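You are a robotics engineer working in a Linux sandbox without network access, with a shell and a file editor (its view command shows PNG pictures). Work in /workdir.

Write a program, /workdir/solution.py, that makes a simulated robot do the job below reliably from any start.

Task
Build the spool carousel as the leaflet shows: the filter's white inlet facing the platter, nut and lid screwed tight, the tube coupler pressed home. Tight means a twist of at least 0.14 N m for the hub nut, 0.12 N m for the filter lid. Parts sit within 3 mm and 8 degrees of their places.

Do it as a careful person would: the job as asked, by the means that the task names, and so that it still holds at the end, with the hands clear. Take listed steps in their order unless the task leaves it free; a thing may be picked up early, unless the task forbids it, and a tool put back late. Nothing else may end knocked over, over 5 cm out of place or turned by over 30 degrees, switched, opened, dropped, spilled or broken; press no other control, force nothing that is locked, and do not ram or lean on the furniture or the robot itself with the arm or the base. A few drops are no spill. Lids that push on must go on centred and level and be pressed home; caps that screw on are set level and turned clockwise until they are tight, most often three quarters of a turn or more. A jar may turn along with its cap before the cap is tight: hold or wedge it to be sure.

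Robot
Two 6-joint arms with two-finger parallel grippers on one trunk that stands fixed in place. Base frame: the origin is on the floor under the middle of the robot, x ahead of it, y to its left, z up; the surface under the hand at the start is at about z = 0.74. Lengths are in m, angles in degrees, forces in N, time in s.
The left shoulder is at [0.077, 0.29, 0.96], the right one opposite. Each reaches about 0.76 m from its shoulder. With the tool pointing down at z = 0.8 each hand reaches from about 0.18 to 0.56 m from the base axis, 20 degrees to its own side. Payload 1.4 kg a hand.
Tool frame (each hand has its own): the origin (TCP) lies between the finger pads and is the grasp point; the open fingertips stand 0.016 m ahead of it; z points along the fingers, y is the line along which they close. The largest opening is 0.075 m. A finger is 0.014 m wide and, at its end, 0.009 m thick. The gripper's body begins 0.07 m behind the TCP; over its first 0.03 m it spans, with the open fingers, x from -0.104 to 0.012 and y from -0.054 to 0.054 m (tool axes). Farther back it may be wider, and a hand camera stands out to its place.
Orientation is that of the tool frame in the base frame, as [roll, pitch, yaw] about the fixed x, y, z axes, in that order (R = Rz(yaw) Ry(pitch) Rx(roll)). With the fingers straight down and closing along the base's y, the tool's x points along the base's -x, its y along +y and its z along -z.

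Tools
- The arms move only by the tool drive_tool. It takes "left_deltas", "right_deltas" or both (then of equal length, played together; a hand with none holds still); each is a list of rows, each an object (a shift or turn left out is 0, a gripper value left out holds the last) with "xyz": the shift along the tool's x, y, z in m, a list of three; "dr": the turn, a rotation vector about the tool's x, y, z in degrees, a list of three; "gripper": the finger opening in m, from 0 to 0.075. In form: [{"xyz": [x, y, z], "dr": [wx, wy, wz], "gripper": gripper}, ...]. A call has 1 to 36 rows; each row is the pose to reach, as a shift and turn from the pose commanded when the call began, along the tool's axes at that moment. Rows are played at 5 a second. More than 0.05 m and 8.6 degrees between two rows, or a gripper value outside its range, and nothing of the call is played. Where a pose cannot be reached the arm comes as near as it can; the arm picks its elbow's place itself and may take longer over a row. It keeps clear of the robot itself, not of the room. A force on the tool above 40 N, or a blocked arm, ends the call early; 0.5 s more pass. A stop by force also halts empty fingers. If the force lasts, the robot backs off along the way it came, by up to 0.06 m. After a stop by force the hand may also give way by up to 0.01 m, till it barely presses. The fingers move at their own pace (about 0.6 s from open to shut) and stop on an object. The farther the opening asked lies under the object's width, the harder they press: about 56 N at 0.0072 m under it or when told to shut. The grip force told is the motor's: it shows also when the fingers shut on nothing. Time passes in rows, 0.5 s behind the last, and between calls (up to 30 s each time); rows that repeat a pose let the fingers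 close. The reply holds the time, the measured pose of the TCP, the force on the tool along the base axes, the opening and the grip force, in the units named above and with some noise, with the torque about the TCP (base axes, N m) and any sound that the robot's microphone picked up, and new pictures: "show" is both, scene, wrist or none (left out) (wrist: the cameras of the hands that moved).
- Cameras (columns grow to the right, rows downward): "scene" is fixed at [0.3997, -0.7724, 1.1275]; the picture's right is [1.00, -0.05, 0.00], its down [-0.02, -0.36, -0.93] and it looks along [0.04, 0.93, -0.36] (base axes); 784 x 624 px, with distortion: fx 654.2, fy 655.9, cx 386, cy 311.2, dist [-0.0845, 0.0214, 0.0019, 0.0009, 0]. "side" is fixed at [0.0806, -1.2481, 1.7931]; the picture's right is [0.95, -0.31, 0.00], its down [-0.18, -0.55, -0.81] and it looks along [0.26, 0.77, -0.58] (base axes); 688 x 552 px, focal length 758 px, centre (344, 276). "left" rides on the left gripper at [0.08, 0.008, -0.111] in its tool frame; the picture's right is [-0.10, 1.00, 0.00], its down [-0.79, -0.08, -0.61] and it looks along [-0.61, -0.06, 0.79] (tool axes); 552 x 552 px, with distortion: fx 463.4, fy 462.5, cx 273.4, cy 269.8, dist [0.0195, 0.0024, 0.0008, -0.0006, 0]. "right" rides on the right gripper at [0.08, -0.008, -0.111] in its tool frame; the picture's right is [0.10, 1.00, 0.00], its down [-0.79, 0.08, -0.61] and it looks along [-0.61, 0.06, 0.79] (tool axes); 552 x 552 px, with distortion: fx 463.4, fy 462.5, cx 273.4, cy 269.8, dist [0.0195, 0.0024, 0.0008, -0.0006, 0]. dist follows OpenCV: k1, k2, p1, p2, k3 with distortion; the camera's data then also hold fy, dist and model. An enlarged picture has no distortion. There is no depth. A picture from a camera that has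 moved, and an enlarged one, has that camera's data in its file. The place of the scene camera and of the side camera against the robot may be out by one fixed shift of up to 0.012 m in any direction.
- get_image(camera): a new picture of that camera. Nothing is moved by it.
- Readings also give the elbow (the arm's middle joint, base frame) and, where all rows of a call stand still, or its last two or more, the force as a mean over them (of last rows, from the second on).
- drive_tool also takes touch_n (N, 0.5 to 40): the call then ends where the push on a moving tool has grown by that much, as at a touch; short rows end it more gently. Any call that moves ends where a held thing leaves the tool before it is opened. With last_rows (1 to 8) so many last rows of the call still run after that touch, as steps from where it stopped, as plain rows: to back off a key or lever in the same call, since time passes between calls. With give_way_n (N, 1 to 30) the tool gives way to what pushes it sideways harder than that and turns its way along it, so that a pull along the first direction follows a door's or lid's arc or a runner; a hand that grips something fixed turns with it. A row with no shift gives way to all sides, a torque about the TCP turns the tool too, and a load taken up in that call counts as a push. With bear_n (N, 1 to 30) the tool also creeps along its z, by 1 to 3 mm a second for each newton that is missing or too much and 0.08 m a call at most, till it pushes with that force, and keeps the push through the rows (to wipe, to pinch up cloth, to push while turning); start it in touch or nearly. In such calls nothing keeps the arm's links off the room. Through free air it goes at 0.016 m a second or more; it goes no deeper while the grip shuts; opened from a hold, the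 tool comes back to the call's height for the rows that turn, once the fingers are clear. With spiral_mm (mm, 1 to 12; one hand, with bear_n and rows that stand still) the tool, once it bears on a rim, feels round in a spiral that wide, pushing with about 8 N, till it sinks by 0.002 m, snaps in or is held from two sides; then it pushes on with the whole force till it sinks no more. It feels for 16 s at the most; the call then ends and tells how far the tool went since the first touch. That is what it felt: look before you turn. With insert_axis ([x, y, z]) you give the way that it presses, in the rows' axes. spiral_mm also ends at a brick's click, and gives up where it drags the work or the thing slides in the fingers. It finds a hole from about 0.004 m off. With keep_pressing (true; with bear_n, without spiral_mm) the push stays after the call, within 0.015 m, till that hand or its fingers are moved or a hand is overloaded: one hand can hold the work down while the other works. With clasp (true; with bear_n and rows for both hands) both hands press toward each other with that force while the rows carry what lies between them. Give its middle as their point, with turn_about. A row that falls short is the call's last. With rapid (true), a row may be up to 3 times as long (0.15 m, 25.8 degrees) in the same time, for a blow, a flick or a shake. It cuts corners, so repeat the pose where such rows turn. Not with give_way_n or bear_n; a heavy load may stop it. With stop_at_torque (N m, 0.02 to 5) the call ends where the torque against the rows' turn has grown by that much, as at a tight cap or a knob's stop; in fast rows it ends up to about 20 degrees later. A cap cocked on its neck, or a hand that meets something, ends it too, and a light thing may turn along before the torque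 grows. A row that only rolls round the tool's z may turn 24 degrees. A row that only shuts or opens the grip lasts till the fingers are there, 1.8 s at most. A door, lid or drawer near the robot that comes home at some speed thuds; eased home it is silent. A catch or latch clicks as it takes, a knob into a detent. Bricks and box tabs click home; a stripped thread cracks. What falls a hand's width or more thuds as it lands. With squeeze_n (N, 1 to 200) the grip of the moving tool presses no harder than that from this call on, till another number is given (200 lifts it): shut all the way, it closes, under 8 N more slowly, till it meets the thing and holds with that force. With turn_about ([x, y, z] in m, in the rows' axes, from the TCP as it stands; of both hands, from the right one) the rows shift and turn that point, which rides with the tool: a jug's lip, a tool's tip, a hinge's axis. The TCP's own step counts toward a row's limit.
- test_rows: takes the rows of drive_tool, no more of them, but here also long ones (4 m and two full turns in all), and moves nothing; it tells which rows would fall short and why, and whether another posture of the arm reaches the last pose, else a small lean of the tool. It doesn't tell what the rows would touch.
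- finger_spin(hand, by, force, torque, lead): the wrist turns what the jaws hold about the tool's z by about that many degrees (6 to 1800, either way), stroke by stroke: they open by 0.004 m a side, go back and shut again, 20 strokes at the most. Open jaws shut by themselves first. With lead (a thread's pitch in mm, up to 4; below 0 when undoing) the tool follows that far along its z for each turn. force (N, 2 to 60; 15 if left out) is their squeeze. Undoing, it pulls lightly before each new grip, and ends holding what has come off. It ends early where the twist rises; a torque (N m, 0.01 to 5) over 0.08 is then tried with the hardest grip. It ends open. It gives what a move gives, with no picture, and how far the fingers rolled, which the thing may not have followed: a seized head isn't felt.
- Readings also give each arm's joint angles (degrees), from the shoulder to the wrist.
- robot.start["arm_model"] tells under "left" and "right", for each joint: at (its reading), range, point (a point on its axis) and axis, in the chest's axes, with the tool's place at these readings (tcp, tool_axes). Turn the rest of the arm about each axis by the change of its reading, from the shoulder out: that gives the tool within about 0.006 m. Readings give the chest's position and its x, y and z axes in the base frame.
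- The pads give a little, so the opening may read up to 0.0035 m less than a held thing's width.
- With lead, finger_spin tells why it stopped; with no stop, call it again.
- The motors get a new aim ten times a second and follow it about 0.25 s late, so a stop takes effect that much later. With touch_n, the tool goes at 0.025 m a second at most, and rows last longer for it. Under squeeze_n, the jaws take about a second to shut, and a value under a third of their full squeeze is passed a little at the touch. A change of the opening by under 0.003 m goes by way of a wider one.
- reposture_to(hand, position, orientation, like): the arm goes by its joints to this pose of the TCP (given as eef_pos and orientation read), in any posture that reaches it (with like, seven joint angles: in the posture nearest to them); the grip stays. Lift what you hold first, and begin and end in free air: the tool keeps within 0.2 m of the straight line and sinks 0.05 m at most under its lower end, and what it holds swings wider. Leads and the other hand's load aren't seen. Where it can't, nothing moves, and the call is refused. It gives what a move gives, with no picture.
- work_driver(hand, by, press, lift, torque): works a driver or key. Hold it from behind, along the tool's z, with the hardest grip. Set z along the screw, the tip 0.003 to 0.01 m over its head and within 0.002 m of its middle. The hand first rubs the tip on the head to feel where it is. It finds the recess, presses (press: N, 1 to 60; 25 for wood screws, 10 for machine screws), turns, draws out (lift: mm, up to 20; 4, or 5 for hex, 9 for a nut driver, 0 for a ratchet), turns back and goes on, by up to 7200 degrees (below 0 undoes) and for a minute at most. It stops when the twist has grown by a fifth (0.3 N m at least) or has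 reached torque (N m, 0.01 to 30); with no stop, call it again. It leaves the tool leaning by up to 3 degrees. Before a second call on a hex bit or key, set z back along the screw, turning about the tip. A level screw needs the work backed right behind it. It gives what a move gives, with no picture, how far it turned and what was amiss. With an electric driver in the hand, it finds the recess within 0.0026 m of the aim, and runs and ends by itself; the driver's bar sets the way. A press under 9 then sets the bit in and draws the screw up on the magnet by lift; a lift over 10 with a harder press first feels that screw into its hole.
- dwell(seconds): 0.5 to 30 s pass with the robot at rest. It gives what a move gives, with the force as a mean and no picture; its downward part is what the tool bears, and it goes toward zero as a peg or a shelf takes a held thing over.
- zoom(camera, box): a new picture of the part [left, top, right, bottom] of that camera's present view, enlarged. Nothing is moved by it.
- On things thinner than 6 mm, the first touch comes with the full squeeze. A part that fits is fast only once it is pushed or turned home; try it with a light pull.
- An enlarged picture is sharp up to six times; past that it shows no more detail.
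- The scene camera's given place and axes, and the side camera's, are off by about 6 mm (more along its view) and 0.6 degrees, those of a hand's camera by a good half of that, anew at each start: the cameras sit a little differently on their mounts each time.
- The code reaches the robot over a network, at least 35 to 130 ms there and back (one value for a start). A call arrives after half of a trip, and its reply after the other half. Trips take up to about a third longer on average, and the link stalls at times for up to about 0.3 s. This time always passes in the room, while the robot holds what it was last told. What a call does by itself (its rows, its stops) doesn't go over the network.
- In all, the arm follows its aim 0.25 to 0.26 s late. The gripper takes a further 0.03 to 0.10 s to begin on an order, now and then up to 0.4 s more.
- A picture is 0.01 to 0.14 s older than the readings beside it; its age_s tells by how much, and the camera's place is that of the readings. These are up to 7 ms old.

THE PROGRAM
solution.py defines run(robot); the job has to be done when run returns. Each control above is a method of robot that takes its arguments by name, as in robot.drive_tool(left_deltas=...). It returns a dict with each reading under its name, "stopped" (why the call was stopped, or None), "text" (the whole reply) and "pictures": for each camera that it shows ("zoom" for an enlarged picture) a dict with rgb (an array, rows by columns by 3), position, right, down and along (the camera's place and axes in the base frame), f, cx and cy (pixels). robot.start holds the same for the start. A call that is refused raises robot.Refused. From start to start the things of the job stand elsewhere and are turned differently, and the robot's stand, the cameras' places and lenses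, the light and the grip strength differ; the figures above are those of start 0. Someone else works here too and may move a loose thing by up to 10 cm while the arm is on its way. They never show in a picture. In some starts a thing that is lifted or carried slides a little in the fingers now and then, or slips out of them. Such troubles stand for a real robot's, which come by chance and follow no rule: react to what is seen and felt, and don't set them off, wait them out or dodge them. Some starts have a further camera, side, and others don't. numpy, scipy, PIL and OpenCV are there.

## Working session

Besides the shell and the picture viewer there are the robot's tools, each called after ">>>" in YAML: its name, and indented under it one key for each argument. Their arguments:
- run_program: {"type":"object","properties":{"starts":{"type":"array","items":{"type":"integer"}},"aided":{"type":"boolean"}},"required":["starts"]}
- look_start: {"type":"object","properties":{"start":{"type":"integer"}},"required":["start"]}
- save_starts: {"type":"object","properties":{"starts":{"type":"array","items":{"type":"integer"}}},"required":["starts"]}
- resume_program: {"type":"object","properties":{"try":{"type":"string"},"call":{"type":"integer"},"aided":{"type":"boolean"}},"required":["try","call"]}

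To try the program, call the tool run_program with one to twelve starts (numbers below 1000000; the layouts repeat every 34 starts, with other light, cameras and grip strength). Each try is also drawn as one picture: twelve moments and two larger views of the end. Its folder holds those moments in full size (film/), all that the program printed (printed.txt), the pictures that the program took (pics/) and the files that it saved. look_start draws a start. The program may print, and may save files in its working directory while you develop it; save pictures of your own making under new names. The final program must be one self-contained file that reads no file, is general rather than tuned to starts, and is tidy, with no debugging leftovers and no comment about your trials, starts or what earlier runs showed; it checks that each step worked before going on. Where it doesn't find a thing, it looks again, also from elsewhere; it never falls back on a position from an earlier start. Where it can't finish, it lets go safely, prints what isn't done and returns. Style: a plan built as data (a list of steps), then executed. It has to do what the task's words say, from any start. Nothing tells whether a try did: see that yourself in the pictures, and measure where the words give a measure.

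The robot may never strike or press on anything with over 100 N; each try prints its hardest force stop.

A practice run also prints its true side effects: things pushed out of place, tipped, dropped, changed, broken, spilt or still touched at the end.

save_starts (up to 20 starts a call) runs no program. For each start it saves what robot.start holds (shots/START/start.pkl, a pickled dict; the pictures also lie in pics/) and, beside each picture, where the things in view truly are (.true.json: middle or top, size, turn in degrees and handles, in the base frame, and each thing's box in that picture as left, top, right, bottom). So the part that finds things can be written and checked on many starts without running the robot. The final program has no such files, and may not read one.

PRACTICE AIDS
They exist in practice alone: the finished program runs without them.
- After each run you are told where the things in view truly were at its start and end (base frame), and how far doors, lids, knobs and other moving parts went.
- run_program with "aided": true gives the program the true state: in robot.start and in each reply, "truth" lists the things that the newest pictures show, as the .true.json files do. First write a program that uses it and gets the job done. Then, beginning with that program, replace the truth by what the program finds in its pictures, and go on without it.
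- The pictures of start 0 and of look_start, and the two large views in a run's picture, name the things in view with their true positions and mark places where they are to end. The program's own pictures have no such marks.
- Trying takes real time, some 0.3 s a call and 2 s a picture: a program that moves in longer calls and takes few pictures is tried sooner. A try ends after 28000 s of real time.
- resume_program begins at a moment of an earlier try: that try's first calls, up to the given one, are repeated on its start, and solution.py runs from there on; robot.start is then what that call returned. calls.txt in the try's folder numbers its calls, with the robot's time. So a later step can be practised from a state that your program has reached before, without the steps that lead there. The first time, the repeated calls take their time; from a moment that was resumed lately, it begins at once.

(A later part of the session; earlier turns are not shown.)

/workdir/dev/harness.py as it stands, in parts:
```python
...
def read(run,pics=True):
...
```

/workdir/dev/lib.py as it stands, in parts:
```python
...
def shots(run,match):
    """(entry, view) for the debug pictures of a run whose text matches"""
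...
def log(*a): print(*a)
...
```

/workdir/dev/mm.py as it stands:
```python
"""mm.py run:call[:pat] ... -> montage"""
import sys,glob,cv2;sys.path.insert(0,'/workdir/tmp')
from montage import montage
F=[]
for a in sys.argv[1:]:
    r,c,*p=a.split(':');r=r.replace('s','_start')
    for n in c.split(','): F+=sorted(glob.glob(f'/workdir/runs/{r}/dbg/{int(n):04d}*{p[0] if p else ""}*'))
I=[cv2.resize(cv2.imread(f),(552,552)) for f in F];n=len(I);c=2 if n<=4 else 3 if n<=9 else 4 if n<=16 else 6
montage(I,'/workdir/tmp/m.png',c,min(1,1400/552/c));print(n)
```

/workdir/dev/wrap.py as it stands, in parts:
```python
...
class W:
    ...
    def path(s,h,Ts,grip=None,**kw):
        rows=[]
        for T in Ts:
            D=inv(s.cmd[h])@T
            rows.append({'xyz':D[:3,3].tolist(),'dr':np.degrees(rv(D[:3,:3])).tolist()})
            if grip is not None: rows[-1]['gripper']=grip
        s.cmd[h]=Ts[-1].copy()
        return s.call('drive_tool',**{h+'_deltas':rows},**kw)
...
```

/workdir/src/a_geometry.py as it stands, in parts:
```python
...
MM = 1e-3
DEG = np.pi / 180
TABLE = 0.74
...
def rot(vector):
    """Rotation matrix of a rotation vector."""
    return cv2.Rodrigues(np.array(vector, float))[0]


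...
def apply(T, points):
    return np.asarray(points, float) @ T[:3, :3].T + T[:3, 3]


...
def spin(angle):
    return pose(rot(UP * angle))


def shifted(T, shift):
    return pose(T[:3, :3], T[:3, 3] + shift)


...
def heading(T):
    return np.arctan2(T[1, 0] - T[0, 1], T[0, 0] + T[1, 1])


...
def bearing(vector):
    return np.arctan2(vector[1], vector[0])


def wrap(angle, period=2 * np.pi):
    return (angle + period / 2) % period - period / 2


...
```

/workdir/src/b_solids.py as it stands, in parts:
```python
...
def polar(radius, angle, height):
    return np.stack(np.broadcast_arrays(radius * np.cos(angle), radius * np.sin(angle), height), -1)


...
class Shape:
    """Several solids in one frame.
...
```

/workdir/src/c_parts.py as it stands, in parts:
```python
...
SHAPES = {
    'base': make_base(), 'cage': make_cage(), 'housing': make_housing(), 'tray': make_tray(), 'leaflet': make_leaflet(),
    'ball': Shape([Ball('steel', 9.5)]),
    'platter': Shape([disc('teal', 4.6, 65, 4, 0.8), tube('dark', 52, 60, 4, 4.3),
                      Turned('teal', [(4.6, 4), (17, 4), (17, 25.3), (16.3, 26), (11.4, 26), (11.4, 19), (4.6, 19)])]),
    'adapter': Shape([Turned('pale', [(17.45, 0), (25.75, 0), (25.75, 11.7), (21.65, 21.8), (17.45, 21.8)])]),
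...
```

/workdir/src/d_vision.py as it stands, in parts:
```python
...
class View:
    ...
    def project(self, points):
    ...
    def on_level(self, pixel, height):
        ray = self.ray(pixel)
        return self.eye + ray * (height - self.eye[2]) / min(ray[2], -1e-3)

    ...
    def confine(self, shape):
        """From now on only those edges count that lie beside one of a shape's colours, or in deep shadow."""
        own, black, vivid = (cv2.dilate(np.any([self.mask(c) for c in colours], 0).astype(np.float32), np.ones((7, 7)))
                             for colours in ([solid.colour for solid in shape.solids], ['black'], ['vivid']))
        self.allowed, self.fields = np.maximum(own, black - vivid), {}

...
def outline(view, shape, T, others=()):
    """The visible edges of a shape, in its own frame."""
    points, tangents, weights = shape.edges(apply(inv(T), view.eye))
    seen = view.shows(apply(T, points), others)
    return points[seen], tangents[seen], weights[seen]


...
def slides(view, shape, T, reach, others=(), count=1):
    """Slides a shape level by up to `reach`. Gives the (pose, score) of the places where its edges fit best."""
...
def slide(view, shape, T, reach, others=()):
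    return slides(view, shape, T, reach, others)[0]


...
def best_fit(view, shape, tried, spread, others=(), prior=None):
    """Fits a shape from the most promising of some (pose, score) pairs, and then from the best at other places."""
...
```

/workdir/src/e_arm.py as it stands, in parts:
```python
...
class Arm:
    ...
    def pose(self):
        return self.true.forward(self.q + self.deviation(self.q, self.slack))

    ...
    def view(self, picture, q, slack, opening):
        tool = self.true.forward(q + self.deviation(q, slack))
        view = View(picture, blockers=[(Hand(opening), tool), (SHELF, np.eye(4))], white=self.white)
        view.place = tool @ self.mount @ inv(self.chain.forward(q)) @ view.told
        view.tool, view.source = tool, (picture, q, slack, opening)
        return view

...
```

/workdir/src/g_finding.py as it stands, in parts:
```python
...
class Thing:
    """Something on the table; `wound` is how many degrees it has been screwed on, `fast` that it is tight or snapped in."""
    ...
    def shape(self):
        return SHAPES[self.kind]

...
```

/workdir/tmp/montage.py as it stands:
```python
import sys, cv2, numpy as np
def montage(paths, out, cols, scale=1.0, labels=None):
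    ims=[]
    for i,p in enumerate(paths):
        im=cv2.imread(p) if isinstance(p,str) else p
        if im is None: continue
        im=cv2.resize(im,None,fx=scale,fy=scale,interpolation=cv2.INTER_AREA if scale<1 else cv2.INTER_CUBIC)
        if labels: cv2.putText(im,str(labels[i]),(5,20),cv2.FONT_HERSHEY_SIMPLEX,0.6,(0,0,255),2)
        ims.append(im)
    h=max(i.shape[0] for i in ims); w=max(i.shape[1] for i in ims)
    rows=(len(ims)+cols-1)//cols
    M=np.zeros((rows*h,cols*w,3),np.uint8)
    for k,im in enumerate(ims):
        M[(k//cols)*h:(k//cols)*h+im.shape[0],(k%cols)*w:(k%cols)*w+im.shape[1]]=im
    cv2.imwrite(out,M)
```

```bash
cd /workdir/dev; export OMP_NUM_THREADS=1; cat > an51.py <<'E'
from lib import *
def leaning(view, part, floor):
    poses = []
    for tilt, way in product((20, 45), range(0, 360, 45)):
        T = pose(rot(polar(tilt * DEG, way * DEG, 0.0))) @ spin(heading(part.pose)) @ pose(p=-part.shape.middle)
        poses.append(shifted(T, view.on_level(view.project(part.middle), floor - apply(T, part.shape.corners)[:, 2].min())))
    return poses
ims=[]
for run in sorted(glob.glob('/workdir/runs/02[789]_start*')+glob.glob('/workdir/runs/030_start*')):
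  run=os.path.basename(run);seen=set()
  if run=='030_start24': continue
  L=open(f'/workdir/runs/{run}/log.txt').read()
  try:
   for e,v in shots(run,r'^(felt|nut|lid|adapter|housing|coupler|washer|bearing|cage|platter) 0\.[0-6]'):
    if e['n'] in seen or e['T'][2,3]>TABLE+.0045: continue
    seen.add(e['n'])
    best=max(float(x) for x in re.findall(r'\[%d\]   measure %s (\S+)'%(e['n'],e['kind']),L) or [0])
    if best>.7: continue
    part=Thing(e['kind'],e['T']);shape=part.shape;ot=e['others'];v.confine(shape)
    t0=time.time()
    tried=[p for T in leaning(v,part,TABLE) for p in slides(v,shape,T,.004,ot,4)]
    sp=[3*MM,3*MM,1.5*MM,10*DEG,10*DEG,10*DEG]
    f=best_fit(v,shape,tried,sp,ot)
    ax=f.pose[:3,2]
    print(run,e['n'],e['text'],best,'->%.2f'%f.share,'tilt %.0f way %.0f'%(np.arccos(ax[2])/DEG,bearing(ax)/DEG),'low %.1f'%((apply(f.pose,shape.corners)[:,2].min()-TABLE)/MM),'%.1fs'%(time.time()-t0),flush=True)
  except Exception as x: print(run,'ERR',x)
E
time python3 an51.py
```

```text
027_start11 58 cage 0.47 0.99 0.47 ->0.20 tilt 21 way 138 low -2.0 1.1s
027_start11 61 cage 0.54 0.99 0.54 ->0.21 tilt 21 way 137 low -1.5 0.9s
027_start11 207 platter 0.32 0.97 0.32 ->0.15 tilt 19 way 180 low 0.8 0.4s
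027_start11 210 platter 0.33 0.96 0.33 ->0.16 tilt 45 way -180 low -0.0 0.4s
027_start13 208 platter 0.64 0.97 0.64 ->0.13 tilt 19 way -90 low 0.9 0.6s
027_start13 622 housing 0.59 0.98 0.59 ->0.41 tilt 20 way -42 low 0.9 0.5s
027_start7 276 nut 0.69 0.94 0.69 ->0.38 tilt 20 way -139 low -1.8 0.2s
027_start7 279 nut 0.68 0.94 0.68 ->0.35 tilt 13 way 0 low -0.1 0.3s
027_start8 331 platter 0.38 0.94 0.38 ->0.16 tilt 20 way 46 low 0.3 0.4s
027_start8 334 platter 0.45 0.94 0.45 ->0.19 tilt 20 way 44 low 0.2 0.5s
027_start8 355 adapter 0.46 0.99 0.46 ->0.32 tilt 19 way 44 low -1.7 0.4s
027_start8 358 adapter 0.65 0.99 0.65 ->0.28 tilt 20 way 46 low -1.1 0.4s
027_start8 439 nut 0.50 0.99 0.5 ->0.34 tilt 10 way -169 low 1.8 0.2s
027_start8 442 nut 0.69 0.99 0.69 ->0.56 tilt 3 way -151 low 2.4 0.2s
027_start8 459 nut 0.55 0.90 0.55 ->0.37 tilt 20 way -134 low -1.9 0.2s
027_start8 462 nut 0.44 0.93 0.44 ->0.37 tilt 21 way 97 low -0.8 0.2s
027_start8 660 housing 0.46 0.87 0.46 ->0.41 tilt 17 way 94 low 0.4 0.3s
027_start8 663 housing 0.50 0.90 0.53 ->0.39 tilt 19 way 92 low -0.2 0.4s
027_start8 685 felt 0.38 0.99 0.56 ->0.99 tilt 1 way 120 low 4.0 0.1s
027_start8 688 felt 0.53 0.99 0.55 ->0.97 tilt 1 way 140 low 4.3 0.1s
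027_start8 726 lid 0.41 0.99 0.41 ->0.36 tilt 22 way -175 low -1.1 0.2s
027_start8 729 lid 0.54 0.99 0.54 ->0.34 tilt 12 way 4 low 1.3 0.2s
028_start15 375 platter 0.65 0.97 0.65 ->0.15 tilt 20 way 135 low 0.4 0.4s
028_start15 378 platter 0.62 0.98 0.62 ->0.15 tilt 20 way -136 low -0.3 0.4s
028_start15 456 nut 0.44 0.96 0.44 ->0.43 tilt 17 way -10 low 0.4 0.2s
028_start15 459 nut 0.40 0.96 0.4 ->0.41 tilt 13 way 15 low -1.4 0.2s
028_start17 301 nut 0.61 0.96 0.61 ->0.41 tilt 13 way -1 low -0.1 0.2s
028_start17 304 nut 0.64 0.94 0.64 ->0.37 tilt 12 way -4 low -0.8 0.2s
028_start17 585 housing 0.63 0.99 0.68 ->0.28 tilt 20 way -88 low 0.1 0.3s
028_start18 308 nut 0.55 0.97 0.55 ->0.40 tilt 12 way -77 low 0.2 0.2s
028_start18 311 nut 0.62 0.96 0.62 ->0.44 tilt 12 way -79 low 0.6 0.2s
028_start19 191 platter 0.60 0.97 0.6 ->0.14 tilt 20 way 136 low 0.7 0.4s
028_start19 194 platter 0.66 0.96 0.66 ->0.13 tilt 20 way 134 low -0.3 0.4s
028_start19 282 nut 0.66 0.95 0.66 ->0.43 tilt 16 way -177 low -0.9 0.2s
028_start19 590 housing 0.61 0.99 0.61 ->0.31 tilt 18 way -174 low 0.6 0.4s
028_start19 593 housing 0.64 0.99 0.64 ->0.34 tilt 19 way -172 low -0.0 0.4s
028_start19 691 housing 0.63 0.99 0.63 ->0.31 tilt 18 way 178 low 0.8 0.3s
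028_start19 694 housing 0.60 0.99 0.6 ->0.31 tilt 18 way 172 low 0.7 0.4s
028_start19 718 housing 0.61 0.99 0.61 ->0.37 tilt 16 way -1 low 0.8 0.4s
028_start20 307 nut 0.09 0.00 0.09 ->0.08 tilt 21 way -47 low -0.2 0.2s
028_start21 225 adapter 0.61 0.99 0.61 ->0.30 tilt 17 way -133 low -1.6 0.3s
028_start21 318 nut 0.00 0.00 0.0 ->0.00 tilt 20 way -90 low 0.0 0.1s
028_start21 325 nut 0.54 0.94 0.54 ->0.31 tilt 24 way -122 low -1.4 0.2s
028_start21 328 nut 0.60 0.94 0.6 ->0.32 tilt 15 way 42 low 0.2 0.2s
028_start22 229 adapter 0.69 0.98 0.69 ->0.16 tilt 19 way 44 low 0.9 0.3s
028_start22 273 washer 0.00 0.00 0.0 ->0.81 tilt 46 way 53 low -0.0 0.1s
028_start22 311 nut 0.52 0.98 0.52 ->0.41 tilt 14 way -6 low 0.1 0.2s
028_start22 314 nut 0.63 0.99 0.63 ->0.39 tilt 10 way 50 low 1.7 0.2s
028_start22 498 housing 0.66 0.78 0.66 ->0.41 tilt 20 way 134 low 0.2 0.3s
029_start23 200 platter 0.62 0.97 0.62 ->0.15 tilt 20 way -1 low 0.9 0.4s
029_start23 203 platter 0.61 0.96 0.61 ->0.19 tilt 20 way -1 low -0.4 0.3s
029_start23 537 housing 0.53 0.92 0.53 ->0.31 tilt 19 way 128 low -0.1 0.4s
029_start24 43 cage 0.55 0.99 0.55 ->0.19 tilt 20 way 89 low -0.6 0.9s
029_start24 46 cage 0.66 0.99 0.66 ->0.21 tilt 21 way 91 low -0.4 0.8s
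029_start24 64 cage 0.33 0.93 0.33 ->0.22 tilt 19 way 45 low -0.1 0.9s
029_start24 67 cage 0.35 0.92 0.35 ->0.29 tilt 21 way -89 low -0.2 0.9s
029_start24 121 cage 0.20 0.66 0.2 ->0.39 tilt 17 way 142 low 2.1 1.3s
029_start24 206 cage 0.18 0.76 0.18 ->0.38 tilt 17 way 140 low 1.5 0.9s
029_start24 291 cage 0.21 0.80 0.21 ->0.32 tilt 18 way 173 low 1.0 0.9s
029_start24 376 cage 0.20 0.78 0.2 ->0.31 tilt 19 way 175 low 0.5 0.9s
029_start24 392 cage 0.17 0.68 0.17 ->0.32 tilt 19 way 175 low 0.4 0.9s
029_start24 477 cage 0.18 0.77 0.18 ->0.32 tilt 19 way 175 low 0.7 0.9s
029_start24 562 cage 0.21 0.67 0.21 ->0.38 tilt 17 way 139 low 1.3 0.9s
029_start24 618 cage 0.20 0.78 0.2 ->0.34 tilt 18 way 173 low 0.8 0.9s
029_start25 43 cage 0.53 0.98 0.53 ->0.24 tilt 20 way -136 low -0.0 0.9s
029_start25 46 cage 0.51 0.98 0.51 ->0.26 tilt 19 way -135 low 0.2 0.9s
029_start26 181 platter 0.68 0.97 0.68 ->0.14 tilt 19 way 91 low 0.4 0.5s
029_start26 201 adapter 0.62 0.99 0.62 ->0.23 tilt 16 way -93 low -0.3 0.3s
029_start26 266 nut 0.50 0.94 0.5 ->0.43 tilt 12 way -2 low 0.3 0.2s
029_start26 269 nut 0.68 0.98 0.68 ->0.31 tilt 17 way -146 low -0.1 0.2s
029_start26 482 felt 0.53 0.94 0.55 ->0.49 tilt 20 way 140 low -2.0 0.3s
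029_start26 485 felt 0.46 0.95 0.48 ->0.52 tilt 49 way -44 low -1.1 0.2s
029_start28 190 platter 0.63 0.97 0.63 ->0.13 tilt 19 way 137 low 0.3 0.5s
029_start28 193 platter 0.60 0.97 0.6 ->0.14 tilt 19 way 136 low 0.4 0.4s
029_start29 306 nut 0.64 0.98 0.64 ->0.41 tilt 26 way 37 low -1.8 0.2s
029_start30 220 adapter 0.66 0.99 0.66 ->0.32 tilt 21 way -132 low -1.1 0.4s
030_start1 280 adapter 0.48 0.99 0.48 ->0.21 tilt 20 way -90 low -0.3 0.3s
030_start1 283 adapter 0.68 0.99 0.68 ->0.21 tilt 22 way -177 low -1.9 0.4s
030_start1 352 nut 0.56 0.95 0.56 ->0.45 tilt 15 way -99 low -0.0 0.2s
030_start1 355 nut 0.54 0.96 0.54 ->0.41 tilt 12 way 81 low -0.7 0.2s
030_start1 548 housing 0.63 0.99 0.63 ->0.23 tilt 19 way -43 low -0.1 0.3s
030_start1 595 lid 0.62 0.99 0.62 ->0.29 tilt 47 way -48 low -0.2 0.2s
030_start2 467 adapter 0.67 0.99 0.67 ->0.28 tilt 17 way 87 low -1.0 0.5s
030_start2 470 adapter 0.67 0.99 0.67 ->0.16 tilt 19 way -134 low -0.5 0.4s
030_start2 536 nut 0.68 0.97 0.68 ->0.38 tilt 12 way -44 low 1.4 0.2s
030_start27 332 nut 0.67 0.92 0.67 ->0.37 tilt 23 way -144 low -1.9 0.2s
030_start27 335 nut 0.69 0.91 0.69 ->0.37 tilt 16 way 33 low 0.6 0.2s
030_start27 529 housing 0.00 0.00 0.0 ->0.00 tilt 20 way -90 low -0.0 0.1s
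030_start30 222 adapter 0.61 0.99 0.61 ->0.31 tilt 20 way -135 low -1.6 0.4s
030_start30 283 nut 0.62 0.98 0.62 ->0.45 tilt 43 way 91 low -1.7 0.2s
030_start31 274 nut 0.59 0.96 0.59 ->0.37 tilt 19 way -98 low -0.3 0.2s
030_start31 277 nut 0.65 0.99 0.65 ->0.37 tilt 12 way 36 low -0.3 0.2s
030_start33 214 adapter 0.69 0.99 0.69 ->0.32 tilt 21 way -43 low -2.1 0.3s
real	0m57.301s
user	0m50.988s
sys	0m2.591s
```

```bash
cd /workdir; awk '/STEP housing/{p=1} p{print; n++} n>62{exit}' runs/030_start27/log.txt | cut -c1-150; python3 dev/mm.py 030s27:520,526,529,536
```

```text
[518] STEP housing t 978.9
[518] housing right 3.19 at 187 -391 773 yaw 5 pitch -15 
[520]   measure housing 0.97 0.98 118 (0.3 -1.0 -1.0 | 0.6 0.0 -170.6)
[520]   grasp inf at 186 -389 772 yaw 54 pitch -20
[520] TROUBLE there is no room to take the housing
[522] STEP housing t 989.5
[524]   measure housing 0.85 0.98 191 (0.3 0.6 -0.5 | 0.1 -0.0 -3.5)
[524]   measure housing 0.93 0.98 188 (0.1 0.5 -0.3 | -0.9 -0.1 170.4)
[524]   measure housing 0.23 0.83 174 (16.1 -16.2 17.0 | -91.6 80.4 120.6)
[524]   measure housing 0.17 0.82 180 (-14.3 19.2 16.9 | 87.9 -81.5 119.4)
[524] housing right 3.26 at 188 -392 772 yaw 5 pitch -15 
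[526]   measure housing 0.95 0.97 129 (-1.2 0.1 -0.1 | -0.1 -0.2 -0.0)
[526]   grasp 3.28 at 186 -392 772 yaw 5 pitch -15
[529]   measure housing 0.00 0.00 0 (0.0 0.0 0.0 | 0.0 0.0 0.0)
[532] found housing 0.69 [ 184.23 -393.54  740.  ] 
[532] TROUBLE the housing was not where it had been seen
[534] STEP housing t 1018.4
[534] housing right 5.68 at 187 -393 773 yaw 15 pitch -15 
[536]   measure housing 0.98 0.98 132 (0.5 0.7 -0.9 | -0.3 -0.1 176.9)
[536]   grasp inf at 186 -390 772 yaw 39 pitch -20
[536] TROUBLE there is no room to take the housing
[538] STEP housing t 1025.5
[540]   measure housing 0.92 0.95 189 (0.1 0.3 -0.6 | 0.8 0.4 -177.4)
[540] housing right 4.26 at 188 -391 772 yaw 25 pitch -20 VIA [ 0.38 -0.24]
[542]   measure housing 0.97 0.95 209 (0.1 0.1 0.1 | -0.1 0.2 0.0)
[542]   grasp 5.74 at 187 -391 772 yaw 15 pitch -20
[545]   measure housing 0.97 0.97 134 (0.9 -0.7 0.2 | -0.2 -0.4 0.3)
[545]   grasp 5.65 at 188 -392 772 yaw 15 pitch -20
[546]   down [ 0.73 -0.08 -0.72] q3 139
[547]   shut 31.2 21.5 [ 0.73 -0.08 -0.72]
[548]   put 0.13 at 384 -239 793 yaw 15 pitch -20
[550]   held 0.91 184 (0.4 -0.2 0.6 | -0.0 -0.0 -0.1)
[554] housing right 0.01 at 381 -240 771 yaw 5 pitch -5 
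[556]   measure housing 0.89 0.99 205 (-0.2 0.0 0.6 | -0.1 0.1 0.2)
[556]   grasp 0.01 at 381 -241 772 yaw 5 pitch -5
[559]   measure housing 0.86 0.99 203 (-0.7 -0.1 -0.1 | -0.1 -0.1 -0.0)
[559]   grasp 0.01 at 380 -241 771 yaw 5 pitch -5
[560]   down [-0.39  0.29 -0.08] q3 100
[561]   shut 30.9 20.4 [0.05 0.36 0.59]
[562]   put 0.01 at 243 -118 882 yaw 51 pitch -5
[564]   held 0.79 153 (0.4 0.2 0.0 | -0.2 0.1 -1.6)
[564]   slid 0.79 153 (0.4 0.2 -0.0 | -0.2 0.1 -1.7)
[564]   base 0.92 200 (-1.0 0.2 -1.1 | 0.0 0.0 0.1) z -0.3
[564]   close 0.93 359 (-0.0 0.1 -0.0 | -0.0 -0.1 -0.0)
[565]   settled [ 0.22  0.08 18.84]
[567]   held 0.84 153 (0.2 0.1 0.1 | -0.1 0.3 -1.6)
[567]   base 0.93 204 (-0.5 0.0 0.3 | 0.1 0.1 0.0) z -0.1
[567]   close 0.91 360 (-0.0 0.0 0.0 | -0.2 0.0 -0.0)
[567]   before [ 0.62 -0.3  18.5 ] q3 113
[568]   sunk to 8: [-0.06  0.35  8.47] [ 1.2 -1.2  1.3] 
[569]   sunk to 0: [ 0.01 -0.13  0.56] [-0.8  0.1  0.8] 
[570]   press 3 [ 1.89  1.78 -0.8 ] [-0.6  0.   0.9] 
[571]   press 7 [ 0.89 -0.05 -1.84] [1.7 2.7 6.9] 
[572]   press 11 [ 1.16  0.41 -2.55] [-2.9 -2.  10.3] 
[573]   eased [ 0.06 -0.95 -1.23]
[575]   base 0.89 208 (0.7 -0.6 0.4 | 0.1 0.1 -0.0) z 0.3
[576]   measure housing 0.90 0.99 202 (-0.3 0.0 -0.8 | 0.2 -0.2 0.1)
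[576] STEP felt t 1090.9
[576] felt right 3.00 at 506 -127 766 yaw -249 pitch -5 
[578]   measure felt 1.00 0.99 62 (-0.3 0.2 -0.5 | 0.3 0.0 -0.5)
[578]   grasp 3.00 at 505 -124 766 yaw -249 pitch -5
[581]   measure felt 0.98 0.99 62 (0.1 -1.1 -0.2 | 0.0 0.1 -1.8)
[581]   grasp 3.00 at 505 -125 766 yaw -251 pitch -5
4
```

View /workdir/tmp/m.png

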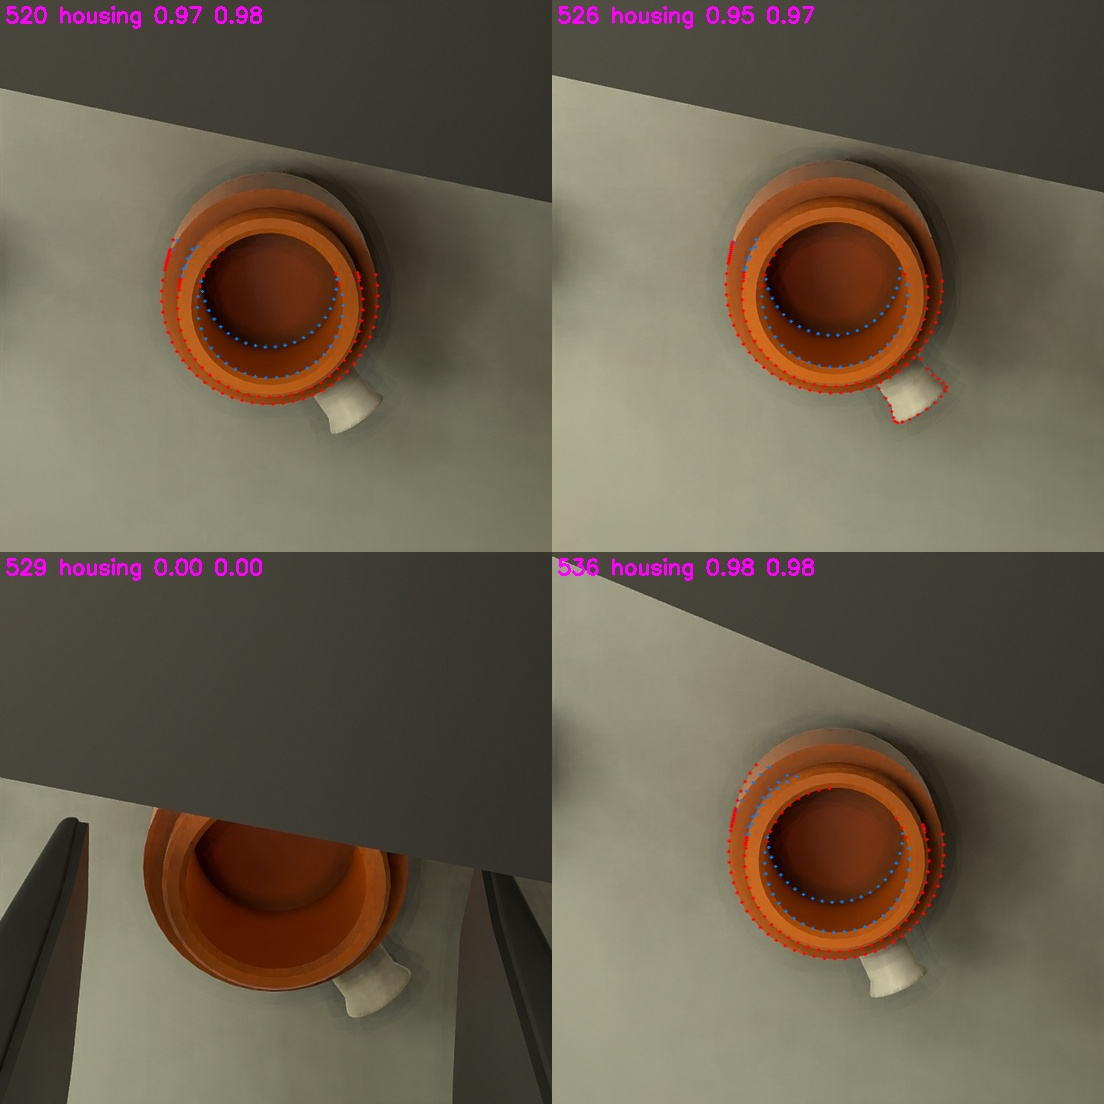

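```bash
cd /workdir/dev; export OMP_NUM_THREADS=1; cat > an52.py <<'E'
from lib import *
H=SHAPES['housing'];INLET=Shape(H.solids[-1:]);CUP=Shape(H.solids[:-1])
def ev(view,T,others):
    others=others+[(CUP,T)]
    return (slide(view, INLET, T, 0, others)[1] - 0.2) * min(outline(view, INLET, T, others)[2].sum(), 25)
for run in sorted(glob.glob('/workdir/runs/02[89]_start*')+glob.glob('/workdir/runs/030_start*')):
  run=os.path.basename(run);seen=set();out=[]
  for e,v in shots(run,r'^(held )?housing (0\.[5-9]|1)'):
    if e['T'][2,2]<.9: continue
    ot=e['others']
    if not e['text'].startswith('held'): v.confine(H)
    A=np.arange(-180,180,3);t0=time.time()
    S=np.array([ev(v,e['T']@spin(a*DEG),ot) for a in A])
    i=S.argmax();far=abs(wrap((A-A[i])*DEG))>15*DEG
    out.append('%s%d:%d(%.1f/%.1f/%.1f)'%('h'*e['text'].startswith('held'),e['n'],A[i],S[i],S[60],S[far].max()))
  print(run,' '.join(out),flush=True)
print(time.time()-t0)
E
time python3 an52.py
```

```text
028_start15 644:0(5.8/5.8/-1.5) 647:0(5.6/5.6/-1.6) h652:-141(1.9/-0.6/0.0) h655:-108(-0.0/-0.8/-0.0) 664:0(7.1/7.1/-1.6) 676:0(5.3/5.3/-0.0) 679:0(5.3/5.3/-0.0) 694:-27(-0.0/-0.0/-0.0) 701:-42(-0.0/-0.0/-0.0)
028_start16 460:33(12.8/-1.2/1.3) 460:-3(12.4/12.3/1.3) 464:0(9.8/9.8/-0.1) 466:0(8.9/8.9/-0.7) 469:0(10.0/10.0/-0.8) h474:0(12.3/12.3/-0.0) 482:0(7.4/7.4/-1.1) 482:0(7.5/7.5/-1.3) 485:0(5.3/5.3/-1.5) 485:0(4.9/4.9/-1.2) h490:-39(-0.0/-1.0/-0.0) h493:-36(-0.0/-0.8/-0.0) 502:0(7.1/7.1/1.7) 513:168(2.7/-0.0/0.7) 516:-156(-0.0/-0.0/-0.0) 533:-3(12.1/11.6/1.1) 536:0(13.2/13.2/1.0)
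028_start17 585:18(6.0/-0.0/0.0) 585:-3(5.5/4.0/0.0) 588:21(5.9/-0.1/-0.1) 588:0(5.6/5.6/0.1) h593:-9(0.7/-1.8/-0.0) h596:-111(-0.0/-1.8/-0.0) h599:-12(0.7/-1.8/-0.0) h602:-12(0.8/-1.6/-0.0) h605:-12(0.3/-1.4/-0.0) h608:-12(0.5/-1.4/-0.0) h611:-12(0.8/-1.4/-0.0) h615:-111(-0.0/-1.4/-0.0) h618:-114(-0.0/-0.8/-0.0) h621:57(0.1/-0.8/0.0) h631:-117(-0.0/-0.8/-0.0) 637:0(9.0/9.0/-0.9) 637:0(9.0/9.0/-0.9) 640:0(8.0/8.0/-1.5) 640:90(8.8/-4.0/-1.9) h645:-105(-0.0/-1.2/-0.0) h648:-108(-0.0/-1.2/-0.0) 657:0(9.9/9.9/-0.3) 669:0(9.3/9.3/-0.0) 672:-78(-0.0/-1.6/-0.0) 687:177(3.4/-0.0/-0.0) 690:-66(-0.0/-0.0/-0.0)
028_start18 498:3(4.9/4.7/-1.6) 498:3(4.9/4.7/-1.6) 501:3(2.5/2.3/-1.4) 501:3(2.5/2.4/-1.4) h507:63(1.3/-0.6/0.6) h510:-141(0.3/-0.6/-0.0) 519:0(6.8/6.8/-1.4) 533:0(9.7/9.7/-0.0) 536:0(10.0/10.0/-0.0) 557:-21(-0.0/-0.0/-0.0) 560:-24(-0.0/-0.0/-0.0)
028_start19 477:0(14.2/14.2/2.0) 477:0(14.2/14.2/2.0) 480:0(14.6/14.6/2.5) 480:0(14.6/14.6/2.5) h485:0(15.6/15.6/0.2) h488:0(15.5/15.5/-0.0) h495:0(15.6/15.6/0.1) 503:0(8.0/8.0/-1.6) 503:0(7.9/7.9/-1.5) 506:0(7.8/7.8/-1.8) h515:0(12.5/12.5/0.4) h518:0(12.0/12.0/0.0) h524:0(7.8/7.8/-0.0) 532:0(4.4/4.4/-1.1) 532:0(4.3/4.3/-1.3) 535:0(4.2/4.2/-1.0) h541:0(3.8/3.8/-0.0) h544:0(4.2/4.2/-0.0) h550:3(3.8/-2.2/-0.0) 556:0(8.1/8.1/0.2) 559:0(8.8/8.8/0.4) h564:0(3.9/3.9/-0.0) h567:0(4.1/4.1/-0.0) h573:0(4.1/4.1/1.0) h576:0(4.7/4.7/-0.0) h582:3(4.3/-2.2/-0.0) 590:0(6.9/6.9/-0.1) 590:0(7.1/7.1/-0.1) 593:0(3.3/3.3/-1.4) 593:0(4.2/4.2/-1.5) h598:-54(0.9/-1.2/-0.0) h601:-54(0.6/-1.0/-0.0) h608:-33(-0.0/-1.2/-0.0) 616:0(14.5/14.5/0.1) 616:0(14.5/14.5/0.1) 619:0(14.2/14.2/0.7) 619:0(14.2/14.2/0.9) h624:0(13.5/13.5/1.0) h627:0(14.1/14.1/1.3) h633:0(14.0/14.0/0.0) 639:0(3.2/3.2/-1.3) 642:0(5.8/5.8/-0.5) 642:0(5.6/5.6/-0.5) h647:3(3.9/3.7/-0.0) h653:0(4.5/4.5/-0.0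) h659:3(4.6/-2.2/-0.0) 665:0(4.3/4.3/-0.7) 665:0(4.3/4.3/-0.7) 668:0(4.1/4.1/-0.3) 668:3(4.1/4.1/-0.3) h673:12(1.3/-2.0/0.4) h677:174(0.8/-2.0/0.1) h683:3(4.4/-2.0/-0.0) 691:0(8.2/8.2/0.1) 691:0(8.2/8.2/0.1) 694:159(-1.2/-1.8/-1.6) h699:90(1.1/-0.6/-0.0) h702:90(1.4/-0.6/-0.0) h709:-126(0.5/-0.6/-0.0) 715:0(8.4/8.4/-0.1) 715:0(8.4/8.4/-0.1) 718:0(5.6/5.6/0.1) 718:0(5.6/5.6/0.5) h726:-129(0.6/-1.6/0.1) h729:-99(-0.0/-1.6/-0.0) h736:-99(-0.0/-1.6/-0.0) 745:0(13.2/13.2/0.9) 745:0(13.2/13.2/0.9) 748:0(14.0/14.0/0.4) 748:0(14.3/14.3/0.4) h753:0(13.0/13.0/-0.0) h756:0(13.5/13.5/0.7) h760:0(13.9/13.9/-0.0)
028_start20 544:0(11.9/11.9/-2.0) 547:0(12.8/12.8/-1.8) h552:0(13.6/13.6/-0.0) h556:0(14.0/14.0/-0.0) h559:0(13.4/13.4/-0.0) h562:0(12.8/12.8/-0.0) 571:0(12.5/12.5/0.4) 583:0(8.8/8.8/-0.0) 590:0(6.7/6.7/0.5) 593:0(8.1/8.1/0.1) 600:0(7.6/7.6/-0.0) 603:0(7.8/7.8/-0.0) 608:0(7.9/7.9/0.7) 628:-9(-0.0/-0.0/-0.0) 632:-42(-0.0/-0.0/-0.0)
028_start21 513:24(5.9/-1.4/-1.4) 513:0(5.9/5.9/-1.4) 516:21(5.0/-1.7/-1.7) 516:0(4.4/4.4/-1.7) h522:21(3.5/-1.8/-0.0) h525:21(5.3/-1.6/-0.0) h528:21(4.2/-0.9/-0.0) h531:21(4.1/-1.5/-0.0) h534:21(3.6/-0.8/-0.0) h537:21(3.6/-1.5/-0.0) h540:24(4.6/-1.0/-0.0) h543:21(4.6/-1.9/-0.0) h546:21(4.4/-0.9/-0.0) h553:21(4.3/-1.6/-0.0) h558:21(5.0/-2.0/-0.0) 564:24(7.8/-1.6/-1.6) 564:0(8.1/8.1/-1.5) 567:0(7.6/7.6/-1.9) h572:-3(3.8/-2.0/1.9) h575:-3(4.9/-2.0/-0.0) 584:0(10.1/10.1/2.0) 595:0(9.3/9.3/1.7) 598:12(0.0/-1.8/-0.0) 613:-174(3.1/-0.0/-0.0) 616:-57(-0.0/-0.0/-0.0)
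028_start22 498:0(12.1/12.1/-2.8) 498:138(12.0/-4.0/-2.9) 501:0(12.9/12.9/-2.1) 501:78(12.8/-3.2/-2.0) h506:0(11.8/11.8/-0.0) h509:0(13.3/13.3/-0.0) 518:0(13.1/13.1/1.3) 542:0(7.5/7.5/-0.0) 566:-60(1.3/-0.0/-0.0) 573:-33(-0.0/-0.0/-0.0)
029_start23 537:0(10.3/10.3/-2.0) 537:0(10.5/10.5/-2.0) 540:0(11.4/11.4/-1.6) 540:0(11.3/11.3/-1.6) h545:0(11.3/11.3/0.7) h549:0(10.8/10.8/-0.0) 558:0(11.1/11.1/-0.2) 570:0(12.3/12.3/-0.0) 573:0(12.2/12.2/-0.0) 576:0(13.0/13.0/-0.0) 581:0(13.0/13.0/-0.0) 584:0(11.7/11.7/-0.0) 587:0(12.1/12.1/-0.0) 590:0(12.3/12.3/-0.0) 597:0(11.8/11.8/-0.0) 600:0(12.1/12.1/-0.0) 603:0(11.1/11.1/-0.0) 616:0(10.6/10.6/-1.1) 626:0(10.2/10.2/-0.0) 629:0(8.6/8.6/-0.0) 650:-6(-0.0/-0.0/-0.0) 657:84(0.0/-0.0/-0.0)
029_start24 
029_start25 438:0(13.2/13.2/-1.2) 441:0(12.8/12.8/0.5) h446:0(11.6/11.6/-0.0) h449:0(11.0/11.0/-0.0) 458:0(12.6/12.6/-1.9) 468:0(11.4/11.4/0.9) 471:0(9.7/9.7/0.2) 488:-48(0.1/-0.0/-0.0) 494:-33(-0.0/-0.0/-0.0)
029_start26 456:0(5.0/5.0/-1.0) 456:0(5.0/5.0/-1.0) 459:0(6.6/6.6/-1.8) h464:3(4.1/3.9/2.9) h469:3(7.4/7.2/1.3) 478:0(10.4/10.4/0.9) 505:0(10.9/10.9/0.7) 508:0(11.3/11.3/0.4) 528:3(8.8/8.6/-0.4) 531:0(10.1/10.1/-0.0)
029_start27 
029_start28 465:0(11.2/11.2/-2.2) 468:0(12.5/12.5/-1.5) h473:0(12.3/12.3/-0.0) h476:0(12.4/12.4/0.0) 485:0(12.4/12.4/1.0) 495:0(9.3/9.3/1.1) 498:3(6.3/5.3/1.6) 513:-42(-0.0/-0.0/-0.0) 516:-66(-0.0/-0.0/-0.0)
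029_start29 486:0(15.0/15.0/1.4) 486:0(14.9/14.9/1.3) 488:0(14.9/14.9/-0.0) 488:0(14.9/14.9/-0.0) 491:0(15.0/15.0/0.6) 491:0(15.0/15.0/0.7) h498:0(13.8/13.8/0.2) 506:0(11.1/11.1/-2.0) 506:0(10.8/10.8/-2.2) 509:0(11.1/11.1/-2.0) 509:0(10.9/10.9/-1.7) h514:0(11.8/11.8/-0.0) h517:0(11.9/11.9/-0.0) 526:0(12.5/12.5/-0.9) 538:0(12.8/12.8/-0.0) 544:0(12.5/12.5/-0.0) 568:-21(-0.0/-0.2/-0.0) 571:90(0.0/-0.0/-0.0)
029_start30 
030_start1 548:0(8.4/8.4/-1.7) 548:0(8.5/8.5/-1.7) 551:0(4.6/4.6/-2.4) 551:0(4.6/4.6/-1.8) h558:-111(-0.0/-1.2/-0.0) h564:-39(0.1/-1.2/-0.0) 573:0(9.9/9.9/0.9) 583:168(2.3/-0.0/-0.0) 588:-57(-0.0/-0.0/-0.0) 604:-39(-0.0/-0.0/-0.0) 607:-60(-0.0/-0.0/-0.0)
030_start2 721:0(15.0/15.0/-0.0) 721:0(15.0/15.0/-0.0) 724:0(14.7/14.7/-0.0) 724:0(14.6/14.6/-0.0) h729:0(15.0/15.0/0.7) h732:0(14.5/14.5/0.7) 741:0(14.9/14.9/1.4) 751:144(-0.0/-1.4/-0.0) 755:129(-0.0/-0.8/-0.0) 758:0(5.1/5.1/-0.0) 763:-180(-0.0/-1.0/-0.0) 766:3(2.2/-1.8/-0.0) 771:-180(-0.0/-0.8/-0.0) 786:0(14.4/14.4/1.1) 793:3(10.8/10.4/0.4)
030_start24 486:0(10.4/10.4/-1.1) 489:0(8.9/8.9/-1.0) h494:-12(0.1/-1.2/-0.0) h498:-111(-0.0/-1.2/-0.0) 507:0(10.2/10.2/-0.2) 594:-168(2.0/-0.0/-0.0) 597:-21(-0.0/-0.0/-0.0) 612:-33(-0.0/-0.0/-0.0) 615:-57(-0.0/-0.0/-0.0)
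030_start27 520:171(8.1/-0.0/-0.0) 524:174(8.3/-4.3/-2.4) 524:0(9.0/9.0/-2.1) 526:0(7.7/7.7/-0.0) 536:-174(7.5/-0.0/-0.0) 540:0(7.8/7.8/-1.5) 542:0(8.2/8.2/-0.8) 545:0(6.7/6.7/-0.0) h550:0(5.9/5.9/-0.0) 556:0(9.7/9.7/-0.7) 559:0(8.5/8.5/-1.1) h564:150(0.4/-1.2/-0.0) h567:-108(-0.0/-1.2/-0.0) 576:0(10.1/10.1/0.0) 587:3(6.9/5.9/0.2) 590:-81(-0.0/-1.8/-0.0) 606:-174(2.6/-0.0/-0.0) 609:-51(-0.0/-0.0/-0.0)
030_start30 470:0(13.9/13.9/1.2) 470:0(13.8/13.8/1.2) 473:0(13.5/13.5/0.7) 473:0(13.7/13.7/0.7) h478:0(10.9/10.9/1.5) h481:0(11.1/11.1/1.2) 490:0(11.7/11.7/-1.2) 506:0(12.7/12.7/0.5) 510:-3(9.2/8.3/-0.0) 530:-57(1.6/-0.0/-0.0) 533:-78(0.8/-0.0/-0.0)
030_start31 529:0(9.7/9.7/-0.7) 529:0(9.7/9.7/-0.7) 532:0(10.6/10.6/-0.1) h537:0(6.1/6.1/1.0) h540:0(6.4/6.4/-0.0) 549:0(10.6/10.6/1.5) 559:3(4.2/-2.2/-0.0) 562:-81(-0.0/-0.8/-0.0) 583:-177(3.3/-0.0/-0.0) 586:-60(-0.0/-0.0/-0.0)
030_start32 
030_start33 479:0(9.9/9.9/-0.6) 479:0(10.0/10.0/-0.5) 482:0(11.0/11.0/-0.3) 482:0(10.4/10.4/-0.3) h488:3(10.0/9.6/0.6) h492:0(12.5/12.5/-0.0) 501:0(11.7/11.7/-0.5) 511:0(9.6/9.6/-0.0) 516:0(9.6/9.6/0.2) 533:-24(-0.0/-0.0/-0.0) 536:-36(-0.0/-0.0/-0.0)
0.8296699523925781
real	3m9.380s
user	3m5.552s
sys	0m2.105s
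```

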